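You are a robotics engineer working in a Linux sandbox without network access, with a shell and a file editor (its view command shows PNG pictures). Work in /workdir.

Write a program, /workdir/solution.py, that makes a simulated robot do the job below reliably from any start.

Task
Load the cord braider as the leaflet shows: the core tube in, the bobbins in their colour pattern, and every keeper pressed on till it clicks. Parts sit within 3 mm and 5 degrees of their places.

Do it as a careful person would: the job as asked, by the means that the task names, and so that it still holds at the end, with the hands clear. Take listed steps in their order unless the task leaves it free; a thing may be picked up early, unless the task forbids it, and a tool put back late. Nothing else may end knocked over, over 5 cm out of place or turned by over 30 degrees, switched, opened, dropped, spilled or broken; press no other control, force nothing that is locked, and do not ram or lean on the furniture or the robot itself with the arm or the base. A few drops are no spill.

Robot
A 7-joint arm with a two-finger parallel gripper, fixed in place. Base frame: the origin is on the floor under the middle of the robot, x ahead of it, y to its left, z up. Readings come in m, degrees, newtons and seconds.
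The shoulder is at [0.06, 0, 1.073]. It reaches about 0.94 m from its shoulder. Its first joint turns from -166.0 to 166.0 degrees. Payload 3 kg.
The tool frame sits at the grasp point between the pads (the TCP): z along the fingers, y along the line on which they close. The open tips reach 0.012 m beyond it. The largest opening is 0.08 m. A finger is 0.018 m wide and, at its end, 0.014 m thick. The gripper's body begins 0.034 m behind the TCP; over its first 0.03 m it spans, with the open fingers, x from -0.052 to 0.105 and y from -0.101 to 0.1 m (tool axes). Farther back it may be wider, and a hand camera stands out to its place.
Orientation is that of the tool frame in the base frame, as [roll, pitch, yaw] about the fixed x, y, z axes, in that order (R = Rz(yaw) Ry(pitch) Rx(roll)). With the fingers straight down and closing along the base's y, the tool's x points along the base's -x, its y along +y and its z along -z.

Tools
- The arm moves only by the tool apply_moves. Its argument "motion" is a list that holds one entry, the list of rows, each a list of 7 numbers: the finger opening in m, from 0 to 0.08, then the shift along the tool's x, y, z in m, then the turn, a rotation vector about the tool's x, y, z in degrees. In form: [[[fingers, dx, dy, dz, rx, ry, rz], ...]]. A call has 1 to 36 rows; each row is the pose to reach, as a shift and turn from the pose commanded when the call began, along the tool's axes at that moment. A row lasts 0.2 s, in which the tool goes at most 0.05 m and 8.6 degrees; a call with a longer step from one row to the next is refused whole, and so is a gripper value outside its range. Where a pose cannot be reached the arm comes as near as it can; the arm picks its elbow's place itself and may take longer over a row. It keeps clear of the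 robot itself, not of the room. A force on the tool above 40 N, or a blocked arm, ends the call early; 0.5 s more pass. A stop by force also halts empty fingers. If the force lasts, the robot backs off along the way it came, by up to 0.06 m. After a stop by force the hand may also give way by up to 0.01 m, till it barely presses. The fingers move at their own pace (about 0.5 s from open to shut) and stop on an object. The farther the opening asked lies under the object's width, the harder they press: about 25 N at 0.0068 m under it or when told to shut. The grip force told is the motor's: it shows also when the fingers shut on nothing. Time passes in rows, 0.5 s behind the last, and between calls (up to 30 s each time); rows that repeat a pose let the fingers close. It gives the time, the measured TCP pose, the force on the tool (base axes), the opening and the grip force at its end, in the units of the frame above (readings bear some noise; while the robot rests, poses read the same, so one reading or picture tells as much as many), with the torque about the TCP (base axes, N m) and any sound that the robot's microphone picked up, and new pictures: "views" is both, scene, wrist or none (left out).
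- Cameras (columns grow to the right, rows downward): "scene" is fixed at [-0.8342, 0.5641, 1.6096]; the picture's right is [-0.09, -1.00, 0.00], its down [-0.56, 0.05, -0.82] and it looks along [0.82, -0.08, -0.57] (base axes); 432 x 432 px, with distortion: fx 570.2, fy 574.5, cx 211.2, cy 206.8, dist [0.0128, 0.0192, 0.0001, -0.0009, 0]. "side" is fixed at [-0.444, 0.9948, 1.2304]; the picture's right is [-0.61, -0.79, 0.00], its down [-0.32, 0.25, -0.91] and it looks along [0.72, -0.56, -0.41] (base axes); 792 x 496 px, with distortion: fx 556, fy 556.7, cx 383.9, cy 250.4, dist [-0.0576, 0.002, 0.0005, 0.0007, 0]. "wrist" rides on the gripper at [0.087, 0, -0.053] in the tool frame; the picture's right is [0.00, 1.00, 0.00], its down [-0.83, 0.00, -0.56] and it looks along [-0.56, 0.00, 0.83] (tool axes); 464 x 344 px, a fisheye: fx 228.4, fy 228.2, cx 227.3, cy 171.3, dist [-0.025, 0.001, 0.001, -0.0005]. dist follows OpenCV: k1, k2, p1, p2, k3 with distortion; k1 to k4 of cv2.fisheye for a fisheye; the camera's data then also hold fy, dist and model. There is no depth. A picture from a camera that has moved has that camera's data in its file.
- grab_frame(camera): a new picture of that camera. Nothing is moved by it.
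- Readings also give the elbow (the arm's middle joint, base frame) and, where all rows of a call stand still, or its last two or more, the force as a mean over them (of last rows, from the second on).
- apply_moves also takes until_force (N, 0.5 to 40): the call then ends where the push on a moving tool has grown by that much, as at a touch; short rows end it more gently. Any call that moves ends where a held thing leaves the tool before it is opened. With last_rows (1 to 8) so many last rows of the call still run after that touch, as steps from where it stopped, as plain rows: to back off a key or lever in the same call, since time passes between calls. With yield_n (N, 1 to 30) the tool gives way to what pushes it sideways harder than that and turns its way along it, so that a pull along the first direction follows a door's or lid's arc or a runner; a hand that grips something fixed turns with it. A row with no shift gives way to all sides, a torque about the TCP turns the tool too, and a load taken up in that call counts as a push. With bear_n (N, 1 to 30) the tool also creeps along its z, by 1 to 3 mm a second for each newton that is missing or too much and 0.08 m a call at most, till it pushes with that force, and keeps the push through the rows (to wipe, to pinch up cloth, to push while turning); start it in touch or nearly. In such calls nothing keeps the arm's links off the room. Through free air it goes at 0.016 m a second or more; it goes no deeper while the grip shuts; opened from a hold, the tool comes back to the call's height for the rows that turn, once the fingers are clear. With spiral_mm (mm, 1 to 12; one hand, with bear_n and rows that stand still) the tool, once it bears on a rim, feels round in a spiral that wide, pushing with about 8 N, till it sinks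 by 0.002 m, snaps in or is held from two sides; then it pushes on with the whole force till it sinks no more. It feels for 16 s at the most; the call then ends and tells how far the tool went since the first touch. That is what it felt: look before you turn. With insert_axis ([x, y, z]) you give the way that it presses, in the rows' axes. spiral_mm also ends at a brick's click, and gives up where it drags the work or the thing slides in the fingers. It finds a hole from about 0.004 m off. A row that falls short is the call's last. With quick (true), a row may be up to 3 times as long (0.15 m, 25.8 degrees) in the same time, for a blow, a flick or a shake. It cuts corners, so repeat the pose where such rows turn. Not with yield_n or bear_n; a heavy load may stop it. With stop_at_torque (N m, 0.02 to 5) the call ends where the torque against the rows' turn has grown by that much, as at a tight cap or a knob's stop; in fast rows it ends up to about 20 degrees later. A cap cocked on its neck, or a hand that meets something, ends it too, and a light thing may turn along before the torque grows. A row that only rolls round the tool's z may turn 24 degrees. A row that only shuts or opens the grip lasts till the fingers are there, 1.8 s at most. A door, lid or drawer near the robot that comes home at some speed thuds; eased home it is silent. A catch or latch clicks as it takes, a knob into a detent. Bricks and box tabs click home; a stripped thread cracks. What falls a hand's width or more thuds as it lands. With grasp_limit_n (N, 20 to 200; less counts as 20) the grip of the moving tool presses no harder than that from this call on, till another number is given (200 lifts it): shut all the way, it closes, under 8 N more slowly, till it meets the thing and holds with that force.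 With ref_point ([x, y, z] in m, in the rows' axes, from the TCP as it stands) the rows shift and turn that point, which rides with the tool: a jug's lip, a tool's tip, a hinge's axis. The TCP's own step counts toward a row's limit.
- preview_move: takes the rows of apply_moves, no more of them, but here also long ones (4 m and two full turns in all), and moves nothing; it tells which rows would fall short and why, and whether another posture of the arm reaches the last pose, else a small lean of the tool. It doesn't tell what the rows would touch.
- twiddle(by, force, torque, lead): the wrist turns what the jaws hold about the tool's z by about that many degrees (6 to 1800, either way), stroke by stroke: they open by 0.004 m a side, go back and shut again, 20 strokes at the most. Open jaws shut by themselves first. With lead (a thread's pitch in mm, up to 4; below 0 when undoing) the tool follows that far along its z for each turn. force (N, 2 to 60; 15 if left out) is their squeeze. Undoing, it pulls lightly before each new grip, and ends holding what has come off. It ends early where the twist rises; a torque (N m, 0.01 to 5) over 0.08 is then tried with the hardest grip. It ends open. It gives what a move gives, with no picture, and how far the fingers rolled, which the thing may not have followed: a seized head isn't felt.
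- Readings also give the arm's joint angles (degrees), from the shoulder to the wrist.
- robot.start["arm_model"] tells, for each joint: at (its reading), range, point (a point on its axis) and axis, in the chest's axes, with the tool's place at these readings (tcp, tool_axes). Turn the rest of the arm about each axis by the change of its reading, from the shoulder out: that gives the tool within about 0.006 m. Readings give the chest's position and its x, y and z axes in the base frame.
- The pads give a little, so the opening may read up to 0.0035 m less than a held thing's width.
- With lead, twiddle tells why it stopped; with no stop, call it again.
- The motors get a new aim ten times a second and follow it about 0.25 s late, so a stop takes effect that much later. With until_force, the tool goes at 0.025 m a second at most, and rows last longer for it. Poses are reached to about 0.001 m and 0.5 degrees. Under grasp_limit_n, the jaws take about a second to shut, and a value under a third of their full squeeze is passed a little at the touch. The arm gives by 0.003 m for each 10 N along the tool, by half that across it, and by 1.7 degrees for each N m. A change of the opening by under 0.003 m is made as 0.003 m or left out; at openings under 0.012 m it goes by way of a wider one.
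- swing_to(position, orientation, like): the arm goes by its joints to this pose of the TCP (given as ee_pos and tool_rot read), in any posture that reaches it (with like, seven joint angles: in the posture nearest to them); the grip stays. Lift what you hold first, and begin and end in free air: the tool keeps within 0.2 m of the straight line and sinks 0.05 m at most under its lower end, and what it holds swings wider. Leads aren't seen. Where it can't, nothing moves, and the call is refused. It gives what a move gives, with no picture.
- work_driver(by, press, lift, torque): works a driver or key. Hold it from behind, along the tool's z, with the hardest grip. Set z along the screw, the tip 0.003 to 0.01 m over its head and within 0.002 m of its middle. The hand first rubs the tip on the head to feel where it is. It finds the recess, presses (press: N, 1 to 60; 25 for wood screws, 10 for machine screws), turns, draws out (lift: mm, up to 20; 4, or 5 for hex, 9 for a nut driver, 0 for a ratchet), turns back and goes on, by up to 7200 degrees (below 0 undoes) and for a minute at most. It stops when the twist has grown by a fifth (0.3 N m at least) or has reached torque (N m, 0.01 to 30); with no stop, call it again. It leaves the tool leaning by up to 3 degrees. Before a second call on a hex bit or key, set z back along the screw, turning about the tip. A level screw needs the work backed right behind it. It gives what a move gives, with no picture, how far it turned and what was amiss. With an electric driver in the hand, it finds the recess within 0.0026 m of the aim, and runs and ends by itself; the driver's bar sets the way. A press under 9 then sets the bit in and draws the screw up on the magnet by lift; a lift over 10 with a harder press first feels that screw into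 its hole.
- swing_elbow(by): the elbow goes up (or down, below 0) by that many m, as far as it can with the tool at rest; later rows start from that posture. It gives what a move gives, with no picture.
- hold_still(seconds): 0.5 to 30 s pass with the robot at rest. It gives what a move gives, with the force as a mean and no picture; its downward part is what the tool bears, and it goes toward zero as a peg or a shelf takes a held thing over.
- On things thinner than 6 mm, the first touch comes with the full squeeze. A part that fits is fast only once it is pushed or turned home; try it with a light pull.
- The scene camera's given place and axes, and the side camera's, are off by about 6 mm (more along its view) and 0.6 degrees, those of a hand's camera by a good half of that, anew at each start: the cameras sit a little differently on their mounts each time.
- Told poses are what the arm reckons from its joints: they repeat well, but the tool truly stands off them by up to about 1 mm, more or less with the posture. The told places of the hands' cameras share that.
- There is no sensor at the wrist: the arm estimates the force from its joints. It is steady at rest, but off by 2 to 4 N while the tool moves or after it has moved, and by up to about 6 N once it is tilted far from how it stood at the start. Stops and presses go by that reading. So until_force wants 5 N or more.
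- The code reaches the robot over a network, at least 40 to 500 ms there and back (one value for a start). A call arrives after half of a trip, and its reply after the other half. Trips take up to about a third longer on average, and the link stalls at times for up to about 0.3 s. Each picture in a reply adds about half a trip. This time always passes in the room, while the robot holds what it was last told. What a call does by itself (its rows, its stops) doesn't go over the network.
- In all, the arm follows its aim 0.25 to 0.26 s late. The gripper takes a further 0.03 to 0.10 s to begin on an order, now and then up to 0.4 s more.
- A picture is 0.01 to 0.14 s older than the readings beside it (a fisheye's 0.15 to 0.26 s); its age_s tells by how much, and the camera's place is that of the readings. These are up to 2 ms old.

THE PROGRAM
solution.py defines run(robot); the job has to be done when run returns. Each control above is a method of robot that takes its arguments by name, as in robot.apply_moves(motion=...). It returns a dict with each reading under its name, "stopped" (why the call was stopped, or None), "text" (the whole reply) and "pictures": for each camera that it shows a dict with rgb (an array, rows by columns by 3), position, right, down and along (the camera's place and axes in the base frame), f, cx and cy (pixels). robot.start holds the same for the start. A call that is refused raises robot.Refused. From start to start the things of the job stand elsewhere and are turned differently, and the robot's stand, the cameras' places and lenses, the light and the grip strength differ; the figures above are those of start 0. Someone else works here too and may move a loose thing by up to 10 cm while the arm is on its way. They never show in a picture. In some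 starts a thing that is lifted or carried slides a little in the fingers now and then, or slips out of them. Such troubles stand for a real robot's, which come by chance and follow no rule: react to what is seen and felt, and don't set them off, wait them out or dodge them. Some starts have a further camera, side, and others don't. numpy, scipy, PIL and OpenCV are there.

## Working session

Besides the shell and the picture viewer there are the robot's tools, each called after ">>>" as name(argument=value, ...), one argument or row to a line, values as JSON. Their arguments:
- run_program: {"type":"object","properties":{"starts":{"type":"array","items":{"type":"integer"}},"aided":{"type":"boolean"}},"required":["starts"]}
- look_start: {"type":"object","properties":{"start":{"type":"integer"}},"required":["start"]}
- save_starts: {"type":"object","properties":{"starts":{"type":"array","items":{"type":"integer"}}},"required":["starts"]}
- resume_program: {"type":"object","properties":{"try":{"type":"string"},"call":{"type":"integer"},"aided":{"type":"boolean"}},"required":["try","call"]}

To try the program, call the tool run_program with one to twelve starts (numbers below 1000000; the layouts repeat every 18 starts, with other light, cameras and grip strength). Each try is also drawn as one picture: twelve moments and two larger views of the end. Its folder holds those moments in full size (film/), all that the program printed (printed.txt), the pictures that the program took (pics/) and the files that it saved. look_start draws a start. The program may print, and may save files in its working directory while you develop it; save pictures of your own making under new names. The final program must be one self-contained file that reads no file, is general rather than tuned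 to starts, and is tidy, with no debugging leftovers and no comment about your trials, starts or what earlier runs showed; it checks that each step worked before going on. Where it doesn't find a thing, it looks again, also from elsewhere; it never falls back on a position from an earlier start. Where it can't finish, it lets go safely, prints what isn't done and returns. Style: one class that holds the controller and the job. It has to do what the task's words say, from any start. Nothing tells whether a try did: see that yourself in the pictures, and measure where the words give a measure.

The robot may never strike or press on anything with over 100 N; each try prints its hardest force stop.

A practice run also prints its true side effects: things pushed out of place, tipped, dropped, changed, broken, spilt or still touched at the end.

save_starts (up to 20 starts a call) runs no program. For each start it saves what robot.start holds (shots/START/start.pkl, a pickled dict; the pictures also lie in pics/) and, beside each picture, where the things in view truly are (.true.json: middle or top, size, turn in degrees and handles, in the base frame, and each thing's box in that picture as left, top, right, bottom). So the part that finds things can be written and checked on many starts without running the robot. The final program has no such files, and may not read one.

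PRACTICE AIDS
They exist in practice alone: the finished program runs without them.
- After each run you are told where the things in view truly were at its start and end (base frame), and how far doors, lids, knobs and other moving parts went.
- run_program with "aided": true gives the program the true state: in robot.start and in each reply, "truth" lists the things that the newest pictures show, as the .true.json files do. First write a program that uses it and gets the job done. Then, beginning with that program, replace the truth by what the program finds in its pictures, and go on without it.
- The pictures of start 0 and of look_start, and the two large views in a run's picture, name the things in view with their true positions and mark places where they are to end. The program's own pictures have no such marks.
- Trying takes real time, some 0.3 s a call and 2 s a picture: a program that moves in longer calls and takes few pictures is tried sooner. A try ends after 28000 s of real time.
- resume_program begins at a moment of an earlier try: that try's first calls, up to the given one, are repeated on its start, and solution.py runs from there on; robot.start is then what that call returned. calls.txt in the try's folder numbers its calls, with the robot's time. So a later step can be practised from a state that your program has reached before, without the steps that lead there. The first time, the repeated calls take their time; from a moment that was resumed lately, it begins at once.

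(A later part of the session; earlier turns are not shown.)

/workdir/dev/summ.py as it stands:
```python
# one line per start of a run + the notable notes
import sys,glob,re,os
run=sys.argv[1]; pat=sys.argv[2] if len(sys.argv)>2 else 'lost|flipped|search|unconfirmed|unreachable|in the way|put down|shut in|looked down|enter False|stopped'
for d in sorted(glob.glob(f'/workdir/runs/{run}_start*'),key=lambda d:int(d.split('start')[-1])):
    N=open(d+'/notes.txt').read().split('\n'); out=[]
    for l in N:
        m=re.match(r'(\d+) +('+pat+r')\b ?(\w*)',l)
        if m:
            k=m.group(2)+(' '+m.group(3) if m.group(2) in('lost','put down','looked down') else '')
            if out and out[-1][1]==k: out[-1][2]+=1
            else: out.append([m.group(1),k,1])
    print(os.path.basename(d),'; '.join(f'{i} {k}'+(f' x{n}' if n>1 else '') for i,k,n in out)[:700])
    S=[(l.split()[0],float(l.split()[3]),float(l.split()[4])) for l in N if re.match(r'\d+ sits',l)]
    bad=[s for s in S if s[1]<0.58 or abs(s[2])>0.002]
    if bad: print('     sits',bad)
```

>>> run_program(
  starts=[75,76,77,78,80,81,82,83,84,85,86,87],
  aided=true,
)

```text
start 75: the program ran to its end; ended at 849 s after 486 calls; force stops 0; side effects: none; picture: runs/023_start75/film.png
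truly, at the start (base frame, m): red bobbin middle [0.611, 0.605, 0.766], turned -94.0 degrees; gold bobbin middle [0.832, 0.258, 0.766], turned -138.0 degrees; red bobbin middle [0.552, 0.331, 0.766], turned 137.0 degrees; white bobbin middle [0.594, 0.512, 0.766], turned 126.0 degrees; red bobbin middle [0.719, 0.406, 0.766], turned -135.0 degrees; red bobbin middle [0.676, 0.494, 0.766], turned -141.0 degrees; gold bobbin middle [0.502, 0.072, 0.766], turned -5.0 degrees; red bobbin middle [0.75, 0.307, 0.766], turned -123.0 degrees; brass core tube middle [0.737, -0.165, 0.775], turned -90.0 degrees; bobbin keeper middle [0.745, -0.113, 0.748], turned 85.0 degrees; bobbin keeper middle [0.637, -0.256, 0.748], turned 137.0 degrees; bobbin keeper middle [0.553, -0.082, 0.748], turned -93.0 degrees; bobbin keeper middle [0.844, 0.026, 0.748], turned 38.0 degrees; bobbin keeper middle [0.83, -0.039, 0.748], turned -69.0 degrees; bobbin keeper middle [0.632, -0.096, 0.748], turned 76.0 degrees; bobbin keeper middle [0.611, 0.0, 0.748], turned -23.0 degrees
truly, at the end (base frame, m): red bobbin middle [0.646, 0.063, 0.822], turned -124.0 degrees; gold bobbin middle [0.646, 0.277, 0.822], turned -132.0 degrees; red bobbin middle [0.691, 0.214, 0.822], turned 121.0 degrees; white bobbin middle [0.691, 0.125, 0.822], turned 94.0 degrees; red bobbin middle [0.603, 0.214, 0.822], turned -146.0 degrees; red bobbin middle [0.539, 0.17, 0.822], turned -141.0 degrees; gold bobbin middle [0.602, 0.126, 0.822], turned -15.0 degrees; red bobbin middle [0.754, 0.169, 0.822], turned -138.0 degrees; brass core tube middle [0.647, 0.17, 0.793], turned -105.0 degrees; bobbin keeper middle [0.602, 0.125, 0.858], turned 111.0 degrees; bobbin keeper middle [0.647, 0.063, 0.858], turned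 165.0 degrees; bobbin keeper middle [0.602, 0.214, 0.858], turned -65.0 degrees; bobbin keeper middle [0.692, 0.214, 0.858], turned 59.0 degrees; bobbin keeper middle [0.54, 0.17, 0.858], turned -48.0 degrees; bobbin keeper middle [0.647, 0.277, 0.858], turned 111.0 degrees; bobbin keeper middle [0.692, 0.125, 0.858], turned -21.0 degrees
The braider is loaded.
cpu 34.5 calls 487

start 76: the program ran to its end; ended at 897 s after 488 calls; force stops 0; side effects: none; picture: runs/023_start76/film.png
truly, at the start (base frame, m): red bobbin middle [0.272, 0.565, 0.766], turned 92.0 degrees; gold bobbin middle [0.38, 0.632, 0.766], turned 117.0 degrees; red bobbin middle [0.248, 0.33, 0.766], turned 101.0 degrees; white bobbin middle [0.315, 0.499, 0.766], turned 33.0 degrees; red bobbin middle [0.426, 0.591, 0.766], turned 109.0 degrees; red bobbin middle [0.215, 0.431, 0.766], turned -95.0 degrees; gold bobbin middle [0.284, 0.407, 0.766], turned 76.0 degrees; red bobbin middle [0.142, 0.648, 0.766], turned 141.0 degrees; brass core tube middle [0.744, 0.157, 0.775], turned -45.0 degrees; bobbin keeper middle [0.666, 0.154, 0.748], turned -88.0 degrees; bobbin keeper middle [0.564, 0.174, 0.748], turned 39.0 degrees; bobbin keeper middle [0.837, 0.243, 0.748], turned -2.0 degrees; bobbin keeper middle [0.588, 0.451, 0.748], turned 57.0 degrees; bobbin keeper middle [0.578, 0.122, 0.748], turned 115.0 degrees; bobbin keeper middle [0.714, 0.21, 0.748], turned -44.0 degrees; bobbin keeper middle [0.321, 0.231, 0.748], turned 85.0 degrees
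truly, at the end (base frame, m): red bobbin middle [0.367, 0.255, 0.822], turned 46.0 degrees; gold bobbin middle [0.444, 0.268, 0.822], turned 91.0 degrees; red bobbin middle [0.519, 0.405, 0.822], turned 81.0 degrees; white bobbin middle [0.506, 0.33, 0.822], turned 5.0 degrees; red bobbin middle [0.38, 0.331, 0.822], turned 98.0 degrees; red bobbin middle [0.443, 0.393, 0.822], turned -119.0 degrees; gold bobbin middle [0.368, 0.407, 0.822], turned 66.0 degrees; red bobbin middle [0.519, 0.254, 0.822], turned 68.0 degrees; brass core tube middle [0.443, 0.33, 0.793], turned -42.0 degrees; bobbin keeper middle [0.38, 0.33, 0.858], turned -56.0 degrees; bobbin keeper middle [0.519, 0.406, 0.858], turned 65.0 degrees; bobbin keeper middle [0.506, 0.33, 0.858], turned 2.0 degrees; bobbin keeper middle [0.519, 0.255, 0.858], turned 45.0 degrees; bobbin keeper middle [0.368, 0.406, 0.858], turned 154.0 degrees; bobbin keeper middle [0.368, 0.255, 0.858], turned -21.0 degrees; bobbin keeper middle [0.443, 0.267, 0.858], turned 79.0 degrees
The braider is loaded.
cpu 62.2 calls 489

start 77: the program ran to its end; ended at 814 s after 500 calls; force stops 0; side effects: none; picture: runs/023_start77/film.png
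truly, at the start (base frame, m): red bobbin middle [0.334, 0.652, 0.766], turned 63.0 degrees; gold bobbin middle [0.156, 0.654, 0.766], turned -23.0 degrees; red bobbin middle [-0.011, 0.615, 0.766], turned 19.0 degrees; white bobbin middle [0.164, 0.82, 0.766], turned 3.0 degrees; red bobbin middle [0.284, 0.683, 0.766], turned -49.0 degrees; red bobbin middle [0.131, 0.559, 0.766], turned -8.0 degrees; gold bobbin middle [0.259, 0.306, 0.766], turned -77.0 degrees; red bobbin middle [-0.083, 0.726, 0.766], turned 43.0 degrees; brass core tube middle [0.602, 0.298, 0.775], turned -45.0 degrees; bobbin keeper middle [0.467, 0.389, 0.748], turned -159.0 degrees; bobbin keeper middle [0.359, 0.278, 0.748], turned -143.0 degrees; bobbin keeper middle [0.533, 0.391, 0.748], turned -103.0 degrees; bobbin keeper middle [0.518, 0.224, 0.748], turned 39.0 degrees; bobbin keeper middle [0.294, 0.263, 0.748], turned -54.0 degrees; bobbin keeper middle [0.465, 0.28, 0.748], turned 26.0 degrees; bobbin keeper middle [0.779, 0.389, 0.748], turned 45.0 degrees
truly, at the end (base frame, m): red bobbin middle [0.378, 0.548, 0.822], turned 57.0 degrees; gold bobbin middle [0.301, 0.409, 0.822], turned -55.0 degrees; red bobbin middle [0.227, 0.396, 0.822], turned 7.0 degrees; white bobbin middle [0.365, 0.471, 0.822], turned -22.0 degrees; red bobbin middle [0.239, 0.472, 0.822], turned -51.0 degrees; red bobbin middle [0.302, 0.534, 0.822], turned -12.0 degrees; gold bobbin middle [0.227, 0.548, 0.822], turned -54.0 degrees; red bobbin middle [0.377, 0.396, 0.822], turned 8.0 degrees; brass core tube middle [0.302, 0.472, 0.793], turned -4.0 degrees; bobbin keeper middle [0.378, 0.547, 0.858], turned -142.0 degrees; bobbin keeper middle [0.226, 0.547, 0.858], turned -114.0 degrees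; bobbin keeper middle [0.226, 0.396, 0.858], turned -76.0 degrees; bobbin keeper middle [0.302, 0.409, 0.858], turned 72.0 degrees; bobbin keeper middle [0.239, 0.472, 0.858], turned -34.0 degrees; bobbin keeper middle [0.378, 0.396, 0.858], turned 142.0 degrees; bobbin keeper middle [0.365, 0.472, 0.858], turned 63.0 degrees
The braider is loaded.
cpu 32.6 calls 501

start 78: the program ran to its end; ended at 719 s after 466 calls; force stops 0; side effects: none; picture: runs/023_start78/film.png
truly, at the start (base frame, m): red bobbin middle [0.567, 0.556, 0.766], turned 148.0 degrees; gold bobbin middle [0.66, 0.45, 0.766], turned 12.0 degrees; red bobbin middle [0.699, 0.389, 0.766], turned -84.0 degrees; white bobbin middle [0.776, 0.338, 0.766], turned 63.0 degrees; red bobbin middle [0.566, 0.375, 0.766], turned -8.0 degrees; red bobbin middle [0.422, 0.21, 0.766], turned -109.0 degrees; gold bobbin middle [0.493, 0.285, 0.766], turned -49.0 degrees; red bobbin middle [0.726, 0.274, 0.766], turned -67.0 degrees; brass core tube middle [0.687, -0.215, 0.775], turned -90.0 degrees; bobbin keeper middle [0.444, -0.191, 0.748], turned -70.0 degrees; bobbin keeper middle [0.485, -0.04, 0.748], turned 139.0 degrees; bobbin keeper middle [0.719, -0.253, 0.748], turned 61.0 degrees; bobbin keeper middle [0.68, -0.159, 0.748], turned -151.0 degrees; bobbin keeper middle [0.484, 0.027, 0.748], turned -96.0 degrees; bobbin keeper middle [0.733, -0.03, 0.748], turned 118.0 degrees; bobbin keeper middle [0.662, -0.075, 0.748], turned 108.0 degrees
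truly, at the end (base frame, m): red bobbin middle [0.597, 0.013, 0.822], turned 119.0 degrees; gold bobbin middle [0.552, 0.076, 0.822], turned -15.0 degrees; red bobbin middle [0.489, 0.12, 0.822], turned -74.0 degrees; white bobbin middle [0.641, 0.075, 0.822], turned 46.0 degrees; red bobbin middle [0.553, 0.164, 0.822], turned -25.0 degrees; red bobbin middle [0.704, 0.12, 0.822], turned -128.0 degrees; gold bobbin middle [0.597, 0.227, 0.822], turned -62.0 degrees; red bobbin middle [0.641, 0.164, 0.822], turned -64.0 degrees; brass core tube middle [0.598, 0.12, 0.793], turned -44.0 degrees; bobbin keeper middle [0.552, 0.075, 0.858], turned -34.0 degrees; bobbin keeper middle [0.642, 0.165, 0.858], turned 157.0 degrees; bobbin keeper middle [0.597, 0.013, 0.858], turned 84.0 degrees; bobbin keeper middle [0.49, 0.12, 0.858], turned -118.0 degrees; bobbin keeper middle [0.642, 0.075, 0.858], turned -93.0 degrees; bobbin keeper middle [0.597, 0.227, 0.858], turned 144.0 degrees; bobbin keeper middle [0.552, 0.165, 0.858], turned 135.0 degrees
The braider is loaded.
cpu 31.4 calls 467

start 80: the program ran to its end; ended at 830 s after 459 calls; force stops 0; side effects: none; picture: runs/023_start80/film.png
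truly, at the start (base frame, m): red bobbin middle [0.637, 0.383, 0.766], turned 57.0 degrees; gold bobbin middle [0.504, 0.212, 0.766], turned 33.0 degrees; red bobbin middle [0.472, 0.339, 0.766], turned -179.0 degrees; white bobbin middle [0.801, 0.313, 0.766], turned 31.0 degrees; red bobbin middle [0.554, 0.309, 0.766], turned 135.0 degrees; red bobbin middle [0.784, 0.138, 0.766], turned -62.0 degrees; gold bobbin middle [0.657, 0.479, 0.766], turned -158.0 degrees; red bobbin middle [0.623, 0.262, 0.766], turned -143.0 degrees; brass core tube middle [0.687, -0.265, 0.775], turned -90.0 degrees; bobbin keeper middle [0.506, -0.064, 0.748], turned -63.0 degrees; bobbin keeper middle [0.537, -0.297, 0.748], turned 148.0 degrees; bobbin keeper middle [0.559, -0.125, 0.748], turned -67.0 degrees; bobbin keeper middle [0.595, -0.246, 0.748], turned 150.0 degrees; bobbin keeper middle [0.803, 0.014, 0.748], turned -13.0 degrees; bobbin keeper middle [0.47, -0.318, 0.748], turned 141.0 degrees; bobbin keeper middle [0.497, -0.131, 0.748], turned -135.0 degrees
truly, at the end (base frame, m): red bobbin middle [0.596, -0.037, 0.822], turned 43.0 degrees; gold bobbin middle [0.597, 0.177, 0.822], turned 30.0 degrees; red bobbin middle [0.489, 0.07, 0.822], turned 151.0 degrees; white bobbin middle [0.641, 0.026, 0.822], turned 8.0 degrees; red bobbin middle [0.553, 0.115, 0.822], turned 112.0 degrees; red bobbin middle [0.642, 0.114, 0.822], turned -86.0 degrees; gold bobbin middle [0.553, 0.025, 0.822], turned 166.0 degrees; red bobbin middle [0.704, 0.07, 0.822], turned -163.0 degrees; brass core tube middle [0.597, 0.07, 0.793], turned -40.0 degrees; bobbin keeper middle [0.704, 0.07, 0.858], turned -48.0 degrees; bobbin keeper middle [0.597, -0.037, 0.858], turned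 174.0 degrees; bobbin keeper middle [0.642, 0.114, 0.858], turned -43.0 degrees; bobbin keeper middle [0.552, 0.025, 0.858], turned 177.0 degrees; bobbin keeper middle [0.597, 0.177, 0.858], turned 6.0 degrees; bobbin keeper middle [0.642, 0.025, 0.858], turned -179.0 degrees; bobbin keeper middle [0.552, 0.114, 0.858], turned -105.0 degrees
The braider is loaded.
cpu 29.4 calls 460

start 81: the program ran to its end; ended at 840 s after 476 calls; force stops 0; side effects: none; picture: runs/023_start81/film.png
truly, at the start (base frame, m): red bobbin middle [0.234, 0.756, 0.766], turned -122.0 degrees; gold bobbin middle [0.327, 0.763, 0.766], turned 68.0 degrees; red bobbin middle [0.065, 0.702, 0.766], turned 156.0 degrees; white bobbin middle [0.203, 0.616, 0.766], turned -36.0 degrees; red bobbin middle [0.145, 0.691, 0.766], turned -161.0 degrees; red bobbin middle [0.453, 0.59, 0.766], turned -139.0 degrees; gold bobbin middle [0.238, 0.413, 0.766], turned 152.0 degrees; red bobbin middle [0.357, 0.614, 0.766], turned 126.0 degrees; brass core tube middle [0.709, 0.263, 0.775], turned -45.0 degrees; bobbin keeper middle [0.639, 0.371, 0.748], turned 76.0 degrees; bobbin keeper middle [0.311, 0.304, 0.748], turned -139.0 degrees; bobbin keeper middle [0.782, 0.131, 0.748], turned 154.0 degrees; bobbin keeper middle [0.549, 0.132, 0.748], turned -111.0 degrees; bobbin keeper middle [0.572, 0.222, 0.748], turned -83.0 degrees; bobbin keeper middle [0.546, 0.297, 0.748], turned 98.0 degrees; bobbin keeper middle [0.692, 0.091, 0.748], turned 88.0 degrees
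truly, at the end (base frame, m): red bobbin middle [0.408, 0.499, 0.822], turned -146.0 degrees; gold bobbin middle [0.408, 0.373, 0.822], turned 45.0 degrees; red bobbin middle [0.332, 0.361, 0.822], turned 121.0 degrees; white bobbin middle [0.471, 0.436, 0.822], turned -66.0 degrees; red bobbin middle [0.344, 0.436, 0.822], turned 172.0 degrees; red bobbin middle [0.483, 0.361, 0.822], turned 171.0 degrees; gold bobbin middle [0.333, 0.513, 0.822], turned 146.0 degrees; red bobbin middle [0.484, 0.511, 0.822], turned 111.0 degrees; brass core tube middle [0.408, 0.437, 0.793], turned -51.0 degrees; bobbin keeper middle [0.332, 0.512, 0.858], turned 105.0 degrees; bobbin keeper middle [0.408, 0.373, 0.858], turned -154.0 degrees; bobbin keeper middle [0.471, 0.436, 0.858], turned -170.0 degrees; bobbin keeper middle [0.332, 0.361, 0.858], turned -73.0 degrees; bobbin keeper middle [0.345, 0.436, 0.858], turned -52.0 degrees; bobbin keeper middle [0.408, 0.499, 0.858], turned 120.0 degrees; bobbin keeper middle [0.484, 0.361, 0.858], turned 121.0 degrees
The braider is loaded.
cpu 87.4 calls 477

start 82: the program ran to its end; ended at 33 s after 53 calls; force stops 0; side effects: none; picture: runs/023_start82/film.png
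truly, at the start (base frame, m): red bobbin middle [0.013, 0.713, 0.766], turned 15.0 degrees; gold bobbin middle [0.359, 0.73, 0.766], turned 23.0 degrees; red bobbin middle [0.221, 0.664, 0.766], turned -133.0 degrees; white bobbin middle [0.21, 0.814, 0.766], turned -153.0 degrees; red bobbin middle [0.122, 0.574, 0.766], turned -119.0 degrees; red bobbin middle [0.153, 0.504, 0.766], turned 102.0 degrees; gold bobbin middle [0.09, 0.783, 0.766], turned -144.0 degrees; red bobbin middle [0.204, 0.571, 0.766], turned -48.0 degrees; brass core tube middle [0.673, 0.299, 0.775], turned -45.0 degrees; bobbin keeper middle [0.467, 0.31, 0.748], turned -116.0 degrees; bobbin keeper middle [0.382, 0.306, 0.748], turned 112.0 degrees; bobbin keeper middle [0.774, 0.387, 0.748], turned -125.0 degrees; bobbin keeper middle [0.325, 0.295, 0.748], turned -93.0 degrees; bobbin keeper middle [0.577, 0.489, 0.748], turned 16.0 degrees; bobbin keeper middle [0.507, 0.328, 0.748], turned -130.0 degrees; bobbin keeper middle [0.333, 0.681, 0.748], turned 84.0 degrees
truly, at the end (base frame, m): red bobbin middle [0.013, 0.713, 0.766], turned 15.0 degrees; gold bobbin middle [0.359, 0.73, 0.766], turned 23.0 degrees; red bobbin middle [0.221, 0.664, 0.766], turned -133.0 degrees; white bobbin middle [0.21, 0.814, 0.766], turned -153.0 degrees; red bobbin middle [0.122, 0.574, 0.766], turned -119.0 degrees; red bobbin middle [0.153, 0.504, 0.766], turned 102.0 degrees; gold bobbin middle [0.09, 0.783, 0.766], turned -144.0 degrees; red bobbin middle [0.204, 0.571, 0.766], turned -48.0 degrees; brass core tube middle [0.673, 0.299, 0.775], turned -45.0 degrees; bobbin keeper middle [0.467, 0.31, 0.748], turned -116.0 degrees; bobbin keeper middle [0.382, 0.306, 0.748], turned 112.0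 degrees; bobbin keeper middle [0.774, 0.387, 0.748], turned -125.0 degrees; bobbin keeper middle [0.325, 0.295, 0.748], turned -93.0 degrees; bobbin keeper middle [0.577, 0.489, 0.748], turned 16.0 degrees; bobbin keeper middle [0.333, 0.681, 0.748], turned 84.0 degrees
Stopped: the leaflet's pattern could not be read.
Not done: everything.
cpu 8.2 calls 54

start 83: the program ran to its end; ended at 852 s after 491 calls; force stops 0; side effects: none; picture: runs/023_start83/film.png
truly, at the start (base frame, m): red bobbin middle [0.265, 0.419, 0.766], turned -99.0 degrees; gold bobbin middle [0.269, 0.533, 0.766], turned 129.0 degrees; red bobbin middle [0.213, 0.458, 0.766], turned -128.0 degrees; white bobbin middle [0.292, 0.33, 0.766], turned 110.0 degrees; red bobbin middle [0.137, 0.726, 0.766], turned -29.0 degrees; red bobbin middle [0.389, 0.766, 0.766], turned -56.0 degrees; gold bobbin middle [0.418, 0.595, 0.766], turned 0.0 degrees; red bobbin middle [0.305, 0.678, 0.766], turned -82.0 degrees; brass core tube middle [0.744, 0.228, 0.775], turned -45.0 degrees; bobbin keeper middle [0.576, 0.203, 0.748], turned -162.0 degrees; bobbin keeper middle [0.674, 0.174, 0.748], turned 86.0 degrees; bobbin keeper middle [0.751, 0.315, 0.748], turned -52.0 degrees; bobbin keeper middle [0.341, 0.288, 0.748], turned -12.0 degrees; bobbin keeper middle [0.456, 0.221, 0.748], turned -169.0 degrees; bobbin keeper middle [0.469, 0.153, 0.748], turned -125.0 degrees; bobbin keeper middle [0.625, 0.491, 0.748], turned -126.0 degrees
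truly, at the end (base frame, m): red bobbin middle [0.52, 0.476, 0.822], turned -78.0 degrees; gold bobbin middle [0.443, 0.338, 0.822], turned 107.0 degrees; red bobbin middle [0.443, 0.464, 0.822], turned -147.0 degrees; white bobbin middle [0.506, 0.401, 0.822], turned 95.0 degrees; red bobbin middle [0.368, 0.325, 0.822], turned -86.0 degrees; red bobbin middle [0.519, 0.325, 0.822], turned -79.0 degrees; gold bobbin middle [0.368, 0.477, 0.822], turned -1.0 degrees; red bobbin middle [0.381, 0.401, 0.822], turned -101.0 degrees; brass core tube middle [0.444, 0.401, 0.793], turned -47.0 degrees; bobbin keeper middle [0.38, 0.401, 0.858], turned -133.0 degrees; bobbin keeper middle [0.519, 0.325, 0.858], turned 105.0 degrees; bobbin keeper middle [0.443, 0.338, 0.858], turned -35.0 degrees; bobbin keeper middle [0.506, 0.401, 0.858], turned 10.0 degrees; bobbin keeper middle [0.519, 0.477, 0.858], turned -151.0 degrees; bobbin keeper middle [0.368, 0.325, 0.858], turned -100.0 degrees; bobbin keeper middle [0.443, 0.464, 0.858], turned -117.0 degrees
The braider is loaded.
cpu 74.2 calls 492

start 84: the program ran to its end; ended at 1057 s after 553 calls; force stops 0; side effects: none; picture: runs/023_start84/film.png
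truly, at the start (base frame, m): red bobbin middle [0.169, 0.687, 0.766], turned -46.0 degrees; gold bobbin middle [0.078, 0.665, 0.766], turned 120.0 degrees; red bobbin middle [0.137, 0.599, 0.766], turned -23.0 degrees; white bobbin middle [0.301, 0.721, 0.766], turned 97.0 degrees; red bobbin middle [0.396, 0.802, 0.766], turned 14.0 degrees; red bobbin middle [0.098, 0.738, 0.766], turned -27.0 degrees; gold bobbin middle [0.384, 0.696, 0.766], turned 35.0 degrees; red bobbin middle [0.249, 0.843, 0.766], turned 31.0 degrees; brass core tube middle [0.708, 0.334, 0.775], turned -45.0 degrees; bobbin keeper middle [0.348, 0.337, 0.748], turned 36.0 degrees; bobbin keeper middle [0.284, 0.406, 0.748], turned -39.0 degrees; bobbin keeper middle [0.744, 0.389, 0.748], turned -11.0 degrees; bobbin keeper middle [0.576, 0.564, 0.748], turned 172.0 degrees; bobbin keeper middle [0.774, 0.297, 0.748], turned -71.0 degrees; bobbin keeper middle [0.647, 0.358, 0.748], turned -63.0 degrees; bobbin keeper middle [0.639, 0.56, 0.748], turned -3.0 degrees
truly, at the end (base frame, m): red bobbin middle [0.408, 0.57, 0.822], turned -42.0 degrees; gold bobbin middle [0.408, 0.444, 0.822], turned 83.0 degrees; red bobbin middle [0.484, 0.583, 0.822], turned -52.0 degrees; white bobbin middle [0.471, 0.507, 0.822], turned 77.0 degrees; red bobbin middle [0.332, 0.432, 0.822], turned 115.0 degrees; red bobbin middle [0.345, 0.507, 0.822], turned -53.0 degrees; gold bobbin middle [0.333, 0.583, 0.822], turned 35.0 degrees; red bobbin middle [0.484, 0.432, 0.822], turned -152.0 degrees; brass core tube middle [0.408, 0.507, 0.793], turned -57.0 degrees; bobbin keeper middle [0.408, 0.57, 0.858], turned 44.0 degrees; bobbin keeper middle [0.471, 0.507, 0.858], turned 23.0 degrees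; bobbin keeper middle [0.345, 0.507, 0.858], turned 40.0 degrees; bobbin keeper middle [0.483, 0.583, 0.858], turned 178.0 degrees; bobbin keeper middle [0.332, 0.431, 0.858], turned -34.0 degrees; bobbin keeper middle [0.332, 0.583, 0.858], turned -29.0 degrees; bobbin keeper middle [0.408, 0.444, 0.858], turned 14.0 degrees
The braider is loaded.
cpu 44.1 calls 554

start 85: the program ran to its end; ended at 653 s after 449 calls; force stops 0; side effects: none; picture: runs/023_start85/film.png
truly, at the start (base frame, m): red bobbin middle [0.079, 0.641, 0.766], turned 47.0 degrees; gold bobbin middle [0.325, 0.694, 0.766], turned 157.0 degrees; red bobbin middle [0.097, 0.48, 0.766], turned -73.0 degrees; white bobbin middle [0.256, 0.658, 0.766], turned -95.0 degrees; red bobbin middle [0.129, 0.561, 0.766], turned -75.0 degrees; red bobbin middle [0.031, 0.591, 0.766], turned -164.0 degrees; gold bobbin middle [0.143, 0.806, 0.766], turned -160.0 degrees; red bobbin middle [0.19, 0.629, 0.766], turned -128.0 degrees; brass core tube middle [0.602, 0.299, 0.775], turned -45.0 degrees; bobbin keeper middle [0.503, 0.211, 0.748], turned -128.0 degrees; bobbin keeper middle [0.412, 0.26, 0.748], turned -11.0 degrees; bobbin keeper middle [0.299, 0.293, 0.748], turned -30.0 degrees; bobbin keeper middle [0.129, 0.428, 0.748], turned -60.0 degrees; bobbin keeper middle [0.503, 0.285, 0.748], turned 65.0 degrees; bobbin keeper middle [0.6, 0.226, 0.748], turned 172.0 degrees; bobbin keeper middle [0.48, 0.42, 0.748], turned 72.0 degrees
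truly, at the end (base frame, m): red bobbin middle [0.226, 0.396, 0.822], turned 27.0 degrees; gold bobbin middle [0.302, 0.409, 0.822], turned 149.0 degrees; red bobbin middle [0.239, 0.472, 0.822], turned -89.0 degrees; white bobbin middle [0.365, 0.472, 0.822], turned -111.0 degrees; red bobbin middle [0.302, 0.534, 0.822], turned -72.0 degrees; red bobbin middle [0.378, 0.396, 0.822], turned 171.0 degrees; gold bobbin middle [0.225, 0.548, 0.822], turned -166.0 degrees; red bobbin middle [0.377, 0.548, 0.822], turned -147.0 degrees; brass core tube middle [0.301, 0.471, 0.793], turned -1.0 degrees; bobbin keeper middle [0.377, 0.396, 0.858], turned -102.0 degrees; bobbin keeper middle [0.226, 0.396, 0.858], turned 20.0 degrees; bobbin keeper middle [0.302, 0.535, 0.858], turned -11.0 degrees; bobbin keeper middle [0.377, 0.547, 0.858], turned -80.0 degrees; bobbin keeper middle [0.302, 0.409, 0.858], turned 94.0 degrees; bobbin keeper middle [0.365, 0.472, 0.858], turned -154.0 degrees; bobbin keeper middle [0.226, 0.547, 0.858], turned 99.0 degrees
The braider is loaded.
cpu 28.7 calls 450

start 86: the program ran to its end; ended at 769 s after 469 calls; force stops 0; side effects: none; picture: runs/023_start86/film.png
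truly, at the start (base frame, m): red bobbin middle [0.723, -0.106, 0.766], turned 70.0 degrees; gold bobbin middle [0.669, -0.216, 0.766], turned -49.0 degrees; red bobbin middle [0.459, -0.063, 0.766], turned 141.0 degrees; white bobbin middle [0.568, 0.018, 0.766], turned -100.0 degrees; red bobbin middle [0.698, 0.197, 0.766], turned 141.0 degrees; red bobbin middle [0.803, -0.136, 0.766], turned -113.0 degrees; gold bobbin middle [0.839, -0.007, 0.766], turned 115.0 degrees; red bobbin middle [0.69, -0.045, 0.766], turned -7.0 degrees; brass core tube middle [0.298, -0.532, 0.775], turned -135.0 degrees; bobbin keeper middle [0.478, -0.405, 0.748], turned 147.0 degrees; bobbin keeper middle [0.54, -0.449, 0.748], turned 175.0 degrees; bobbin keeper middle [0.289, -0.381, 0.748], turned -122.0 degrees; bobbin keeper middle [0.173, -0.325, 0.748], turned 12.0 degrees; bobbin keeper middle [0.368, -0.109, 0.748], turned 20.0 degrees; bobbin keeper middle [0.292, -0.203, 0.748], turned -79.0 degrees; bobbin keeper middle [0.198, -0.534, 0.748], turned 169.0 degrees
truly, at the end (base frame, m): red bobbin middle [0.534, -0.231, 0.822], turned 53.0 degrees; gold bobbin middle [0.548, -0.156, 0.822], turned -47.0 degrees; red bobbin middle [0.548, -0.307, 0.822], turned 142.0 degrees; white bobbin middle [0.472, -0.294, 0.822], turned -139.0 degrees; red bobbin middle [0.396, -0.155, 0.822], turned 120.0 degrees; red bobbin middle [0.396, -0.307, 0.822], turned -131.0 degrees; gold bobbin middle [0.409, -0.231, 0.822], turned 81.0 degrees; red bobbin middle [0.472, -0.168, 0.822], turned -26.0 degrees; brass core tube middle [0.472, -0.231, 0.793], turned -144.0 degrees; bobbin keeper middle [0.547, -0.307, 0.858], turned 160.0 degrees; bobbin keeper middle [0.472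, -0.168, 0.858], turned -165.0 degrees; bobbin keeper middle [0.396, -0.156, 0.858], turned -88.0 degrees; bobbin keeper middle [0.409, -0.231, 0.858], turned 49.0 degrees; bobbin keeper middle [0.472, -0.294, 0.858], turned 8.0 degrees; bobbin keeper middle [0.547, -0.156, 0.858], turned -56.0 degrees; bobbin keeper middle [0.396, -0.307, 0.858], turned -158.0 degrees
The braider is loaded.
cpu 45.6 calls 470

start 87: the program ran to its end; ended at 763 s after 449 calls; force stops 0; side effects: none; picture: runs/023_start87/film.png
truly, at the start (base frame, m): red bobbin middle [0.194, 0.332, 0.766], turned 168.0 degrees; gold bobbin middle [0.395, 0.574, 0.766], turned 110.0 degrees; red bobbin middle [0.114, 0.547, 0.766], turned -126.0 degrees; white bobbin middle [0.23, 0.62, 0.766], turned 52.0 degrees; red bobbin middle [0.354, 0.481, 0.766], turned 83.0 degrees; red bobbin middle [0.004, 0.646, 0.766], turned 59.0 degrees; gold bobbin middle [-0.007, 0.515, 0.766], turned -164.0 degrees; red bobbin middle [0.573, 0.309, 0.766], turned -160.0 degrees; brass core tube middle [0.673, 0.157, 0.775], turned -45.0 degrees; bobbin keeper middle [0.533, 0.26, 0.748], turned -126.0 degrees; bobbin keeper middle [0.562, -0.035, 0.748], turned 141.0 degrees; bobbin keeper middle [0.53, 0.089, 0.748], turned 46.0 degrees; bobbin keeper middle [0.575, 0.042, 0.748], turned 13.0 degrees; bobbin keeper middle [0.48, 0.094, 0.748], turned 121.0 degrees; bobbin keeper middle [0.668, 0.289, 0.748], turned -91.0 degrees; bobbin keeper middle [0.472, 0.501, 0.748], turned 38.0 degrees
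truly, at the end (base frame, m): red bobbin middle [0.449, 0.405, 0.822], turned 166.0 degrees; gold bobbin middle [0.297, 0.405, 0.822], turned 110.0 degrees; red bobbin middle [0.31, 0.331, 0.822], turned -151.0 degrees; white bobbin middle [0.435, 0.33, 0.822], turned 19.0 degrees; red bobbin middle [0.449, 0.254, 0.822], turned 41.0 degrees; red bobbin middle [0.297, 0.254, 0.822], turned -9.0 degrees; gold bobbin middle [0.373, 0.267, 0.822], turned 140.0 degrees; red bobbin middle [0.373, 0.393, 0.822], turned -159.0 degrees; brass core tube middle [0.373, 0.33, 0.793], turned -43.0 degrees; bobbin keeper middle [0.448, 0.406, 0.858], turned -117.0 degrees; bobbin keeper middle [0.436, 0.33, 0.858], turned -175.0 degrees; bobbin keeper middle [0.297, 0.255, 0.858], turned 88.0 degrees; bobbin keeper middle [0.448, 0.255, 0.858], turned 43.0 degrees; bobbin keeper middle [0.31, 0.33, 0.858], turned 160.0 degrees; bobbin keeper middle [0.373, 0.267, 0.858], turned -78.0 degrees; bobbin keeper middle [0.297, 0.406, 0.858], turned 48.0 degrees
The braider is loaded.
cpu 43.2 calls 450
```

```bash
cd /workdir; ls runs/023_start82; cat runs/023_start82/notes.txt | head -80; cat runs/023_start82/printed.txt; cat dev/src/f_leaflet.py
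```

```text
calls.txt
film
film.png
log.pkl
notes.txt
pics
printed.txt
solution.py
23 calibrated [0.3732 0.4681 0.7775] 44.8962 [-0.0001 -0.0002 -0.0004  0.0609 -0.0136 -0.0517  0.6691  0.2779 -0.5517  0.0005] 0.1808 1595
26 elbow 0.2815 0.2815 [-7.8, -91.0, 54.0, 122.3, 71.2, 121.7, 46.9]
30 elbow 0.2815 0.2815 [-7.8, -91.0, 54.0, 122.3, 71.2, 121.7, 46.9]
34 elbow 0.2815 0.2815 [-7.8, -91.0, 54.0, 122.3, 71.2, 121.7, 46.9]
38 elbow 0.2815 0.2815 [-7.8, -91.0, 54.0, 122.3, 71.2, 121.7, 46.9]
42 elbow 0.2815 0.2815 [-7.8, -91.0, 54.0, 122.3, 71.2, 121.7, 46.9]
46 elbow 0.2815 0.2815 [-7.8, -91.0, 54.0, 122.3, 71.2, 121.7, 46.9]
50 elbow 0.2815 0.2815 [-7.8, -91.0, 54.0, 122.3, 71.2, 121.7, 46.9]
53 stopped Traceback (most recent call last):
  File "solution.py", line 1517, in run
    self.survey()
    ~~~~~~~~~~~^^
  File "solution.py", line 1496, in survey
    pattern = self.read_pattern()
  File "solution.py", line 1004, in read_pattern
    raise RuntimeError("the leaflet's pattern could not be read")
RuntimeError: the leaflet's pattern could not be read

Stopped: the leaflet's pattern could not be read.
Not done: everything.
cpu 8.2 calls 54
    # Reading the leaflet

    def leaflet_foot(self, cam, side):
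        """The sheet whose straight foot hides the bench on this side of the braider, or None."""
        step = 0.0025
        local = grid(np.arange(0.15, 0.46, step), np.arange(-0.4, 0.4, 2 * step))
        floor = self.centre + local @ [heading(side), heading(side + 90)] - GEARS_OVER_BENCH * UP
        labels = labels_at(cam, floor)
        depth = int(0.06 / step)
        beyond = np.lib.stride_tricks.sliding_window_view(labels[1:], depth, axis=0)
        starts = (labels[:-depth] == BENCH) & (beyond != BENCH).all(2) & (beyond[..., 0] == GREY)
        points = floor[:-depth][starts & (starts.cumsum(0) == 1)]
        if len(points) < 30:
            return None
        lines = [np.abs(depths[:, None] - depths) < 0.003
                 for depths in heading(side + np.arange(-30, 30.1, 0.5)) @ points.T]
        points = points[max(np.vstack(lines), key=np.sum)]
        right = np.linalg.svd(points - points.mean(0))[2][0]
        right *= np.sign(right @ heading(side - 90))
        along = (points - points.mean(0)) @ right
        if len(points) < 30 or not 0.7 < np.ptp(along) / SHEET_WIDTH < 1.1:
            return None
        back, lean = np.cross(UP, right), np.radians(SHEET_LEAN)
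        return Record(corner=points.mean(0) + along.max() * right, back=back,
                      axes=np.array([right, np.cos(lean) * UP + np.sin(lean) * back]))

    def find_leaflet(self):
        for side in self.north + np.array([0, 20, -20, 60, -60, 100, -100]):
            twist = np.clip(self.polar(np.array([*self.centre, side, 0]))[3], *TWISTS[[0, -1]])
            shot = self.look_from(self.above(self.centre, self.centre[2] + 0.2, twist, 8))
            self.sheet = self.leaflet_foot(self.developed(shot, self.braider_solids()), side)
            if self.sheet:
                return shot
        raise RuntimeError("the leaflet was not found")

    def sheet_points(self):
        """Points on the leaflet's face and on the ends of the stand behind it."""
        sheet = self.sheet
        face = box_points((-SHEET_WIDTH, 0, 0), (0, SHEET_HEIGHT, 0), 0.01)[::2, :2] @ sheet.axes
        ends = [x * sheet.axes[0] + up * sheet.axes[1] + depth * sheet.back
                for x in (-SHEET_WIDTH, 0) for up in np.arange(0, SHEET_HEIGHT, 0.015)
                for depth in np.arange(0, 0.8 * (SHEET_HEIGHT - up), 0.015)]
        return sheet.corner + np.vstack([face, ends])

    def behind_sheet(self, points, margin=0.0):
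        along, back = ((points - self.sheet.corner) @ way
                       for way in (self.sheet.axes[0], self.sheet.back))
        return (along > -SHEET_WIDTH - margin) & (along < margin) & (back > -margin)

    def plan_view_colours(self, cam):
        """The bobbin colours of the printed plan view, from its top anticlockwise, or None."""
        step = 0.001
        local = grid(np.arange(-0.25, 0.08, step), np.arange(-0.01, 0.14, step))
        paper = self.sheet.corner + local @ self.sheet.axes
        image = np.log(sample(cam.brightness, project(cam, paper)) + np.float32(12))
        scales = np.arange(0.31, 0.39, 0.01)
        scores = np.array([correlate(image, *plan_template(scale, step)) for scale in scales])
        best = np.unravel_index(scores.argmax(), scores.shape)

        def printed(points):
            flat = scales[best[0]] * points[:, [1, 0]] * [-1, 1]
            return sample(cam.rgb, project(cam, paper[best[1:]] + flat @ self.sheet.axes))

        box = printed(box_points((0.135, -0.025, 0), (0.16, 0.025, 0), 0.005))
        if scores[best] < 0.75 or (labelled(box) == YELLOW).mean() < 0.6:
            return None
        paper_white = np.median(printed(circle(0.145, 8) @ axes_turned(22.5)), 0)
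        colours = []
        for index in range(8):
            ring = printed(SPINDLE_RINGS[index % 2] * heading(45 * index) + circle(0.014, 24))
            red, yellow = np.median(chroma(ring * paper_white.mean() / paper_white), 0)
            colours.append("gold" if yellow > max(0.045, 0.6 * red) else
                           "red" if red > 0.08 else "white")
        self.sheet.corner += (local[best[1:]][0] - PLAN_VIEW[0]) * self.sheet.axes[0]
        return colours

    def read_pattern(self):
        """Reads the plan view from several places until two readings agree."""
        readings = []
        facing = direction(self.sheet.back)
        for distance, pitch, turn in ((0.17, 30, 0), (0.19, 22, -15), (0.19, 22, 15), (0.22, 30, 0),
                                      (0.22, 15, -25), (0.26, 25, 25), (0.26, 15, 0)):
            slope = np.radians(pitch + 24)
            sight = np.sin(slope) * heading(facing + turn) - np.cos(slope) * UP
            eye = self.sheet.corner + PLAN_VIEW @ self.sheet.axes - distance * sight
            place = eye - tool_axes(facing + turn, pitch) @ CAMERA_PLACE
            cam = self.view_from(np.array([*place, facing + turn, pitch]))
            colours = cam and self.plan_view_colours(cam)
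            if colours and colours in readings:
                return colours
            readings.append(colours)
        raise RuntimeError("the leaflet's pattern could not be read")
```

```bash
cd /workdir; python3 dev/summ.py 023 2>&1 | tail -60
```

```text
023_start75 76 looked down gold; 84 lost gold; 84 search; 90 unconfirmed; 90 search; 117 looked down gold; 161 looked down red; 182 unreachable
023_start76 46 shut in; 59 put down keeper; 62 shut in; 69 looked down keeper; 81 put down keeper; 108 looked down gold
023_start77 70 looked down gold; 78 lost gold; 78 search; 87 looked down gold; 108 unconfirmed; 382 looked down keeper; 394 put down keeper x2
     sits [('271', 0.9268, 0.0022)]
023_start78 71 lost gold; 71 search; 435 looked down keeper
023_start80 70 looked down gold; 141 unconfirmed; 283 lost keeper; 283 search
023_start81 46 shut in; 58 put down keeper; 84 looked down gold; 210 unconfirmed
023_start82 53 stopped
023_start83 46 shut in; 52 looked down keeper; 64 put down keeper; 127 looked down white; 151 looked down red; 369 lost keeper; 369 search
     sits [('345', 0.8254, 0.0027)]
023_start84 46 shut in; 57 lost keeper; 58 search; 192 lost red; 192 search; 221 flipped; 227 put down red; 413 lost keeper; 457 put down keeper x3
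023_start85 
023_start86 52 shut in; 55 unreachable; 67 put down keeper; 148 looked down red; 202 unconfirmed
023_start87 122 looked down red; 161 unconfirmed; 161 search; 206 looked down red
```

```bash
cd /workdir; ls runs/023_start82/pics; cat runs/023_start82/calls.txt | cut -c1-220; cat dev/lg.py
```

```text
000_scene.json
000_scene.png
000_side.json
000_side.png
000_wrist.json
000_wrist.png
002_wrist.json
002_wrist.png
004_wrist.json
004_wrist.png
007_wrist.json
007_wrist.png
009_wrist.json
009_wrist.png
011_wrist.json
011_wrist.png
013_wrist.json
013_wrist.png
016_wrist.json
016_wrist.png
018_wrist.json
018_wrist.png
020_wrist.json
020_wrist.png
022_wrist.json
022_wrist.png
024_wrist.json
024_wrist.png
027_wrist.json
027_wrist.png
1 3.2 s apply_moves
2 3.4 s grab_frame
3 4.9 s apply_moves
4 5.1 s grab_frame
5 6.0 s apply_moves
6 6.2 s grab_frame
7 7.1 s apply_moves
8 7.2 s grab_frame
9 8.1 s apply_moves
10 8.2 s grab_frame
11 9.1 s apply_moves
12 9.3 s grab_frame
13 10.2 s apply_moves
14 10.3 s grab_frame
15 11.2 s apply_moves
16 11.4 s grab_frame
17 12.3 s apply_moves
18 12.4 s grab_frame
19 13.3 s apply_moves
20 13.4 s grab_frame
21 14.3 s apply_moves
22 14.5 s grab_frame
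23 16.2 s apply_moves
24 16.3 s grab_frame
25 22.5 s swing_elbow
26 22.7 s preview_move
27 22.9 s preview_move
28 23.0 s preview_move
29 24.0 s swing_elbow
30 24.1 s preview_move
31 24.3 s preview_move
32 24.4 s preview_move
33 25.4 s swing_elbow
34 25.6 s preview_move
35 25.8 s preview_move
36 25.9 s preview_move
37 26.9 s swing_elbow
38 27.1 s preview_move
39 27.2 s preview_move
40 27.4 s preview_move
41 28.3 s swing_elbow
42 28.5 s preview_move
43 28.6 s preview_move
44 28.8 s preview_move
45 29.7 s swing_elbow
46 29.9 s preview_move
47 30.0 s preview_move
48 30.2 s preview_move
49 31.1 s swing_elbow
50 31.3 s preview_move
51 31.4 s preview_move
52 31.6 s preview_move
53 32.9 s apply_moves
import sys; sys.path.insert(0,'/workdir/dev')
import pickle, glob, numpy as np, cv2
np.set_printoptions(suppress=True, linewidth=200)
def log(d): return pickle.load(open(f'/workdir/runs/{d}/log.pkl','rb'))
def frames(L): return [(i,o['pictures']['wrist']['rgb']) for i,(n,k,o) in enumerate(L) if n!='start' and 'wrist' in (o.get('pictures') or {})]
def sheet(ims,cols=4,path='/workdir/dev/a.png',gamma=0.75,names=None):
    out=[]
    for i,im in enumerate(ims):
        im=(255*(im/255.)**gamma).astype(np.uint8)[:,:,::-1].copy()
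        if names: cv2.putText(im,str(names[i]),(3,16),0,0.55,(0,255,255),2)
        out.append(im)
    while len(out)%cols: out.append(out[0]*0)
    cv2.imwrite(path,np.vstack([np.hstack(out[i:i+cols]) for i in range(0,len(out),cols)]))
class Done(BaseException): pass
class Replay:
    class Refused(Exception): pass
    def __init__(s,L,stop=None): s.L=L; s.i=1; s.start=L[0][2]; s.stop=stop or len(L)
    def calls(s): return s.i
    def __getattr__(s,name):
        def call(**kw):
            if s.i>=s.stop: raise Done()
            n,k,o=s.L[s.i]
            if n!=name: raise Done(f'diverged at {s.i}: {n} vs {name}')
            s.i+=1
            if 'refused' in o: raise s.Refused(o['refused'])
            return o
        return call
def job(d):
    from core import BraiderLoader
    BraiderLoader.note=lambda *a:None
    j=BraiderLoader(type('R',(),{'start':d['start']})); vars(j).update(d['job']); return j
KN={'red bobbin':'red','gold bobbin':'gold','white bobbin':'white','brass core tube':'tube','bobbin keeper':'keeper'}
```

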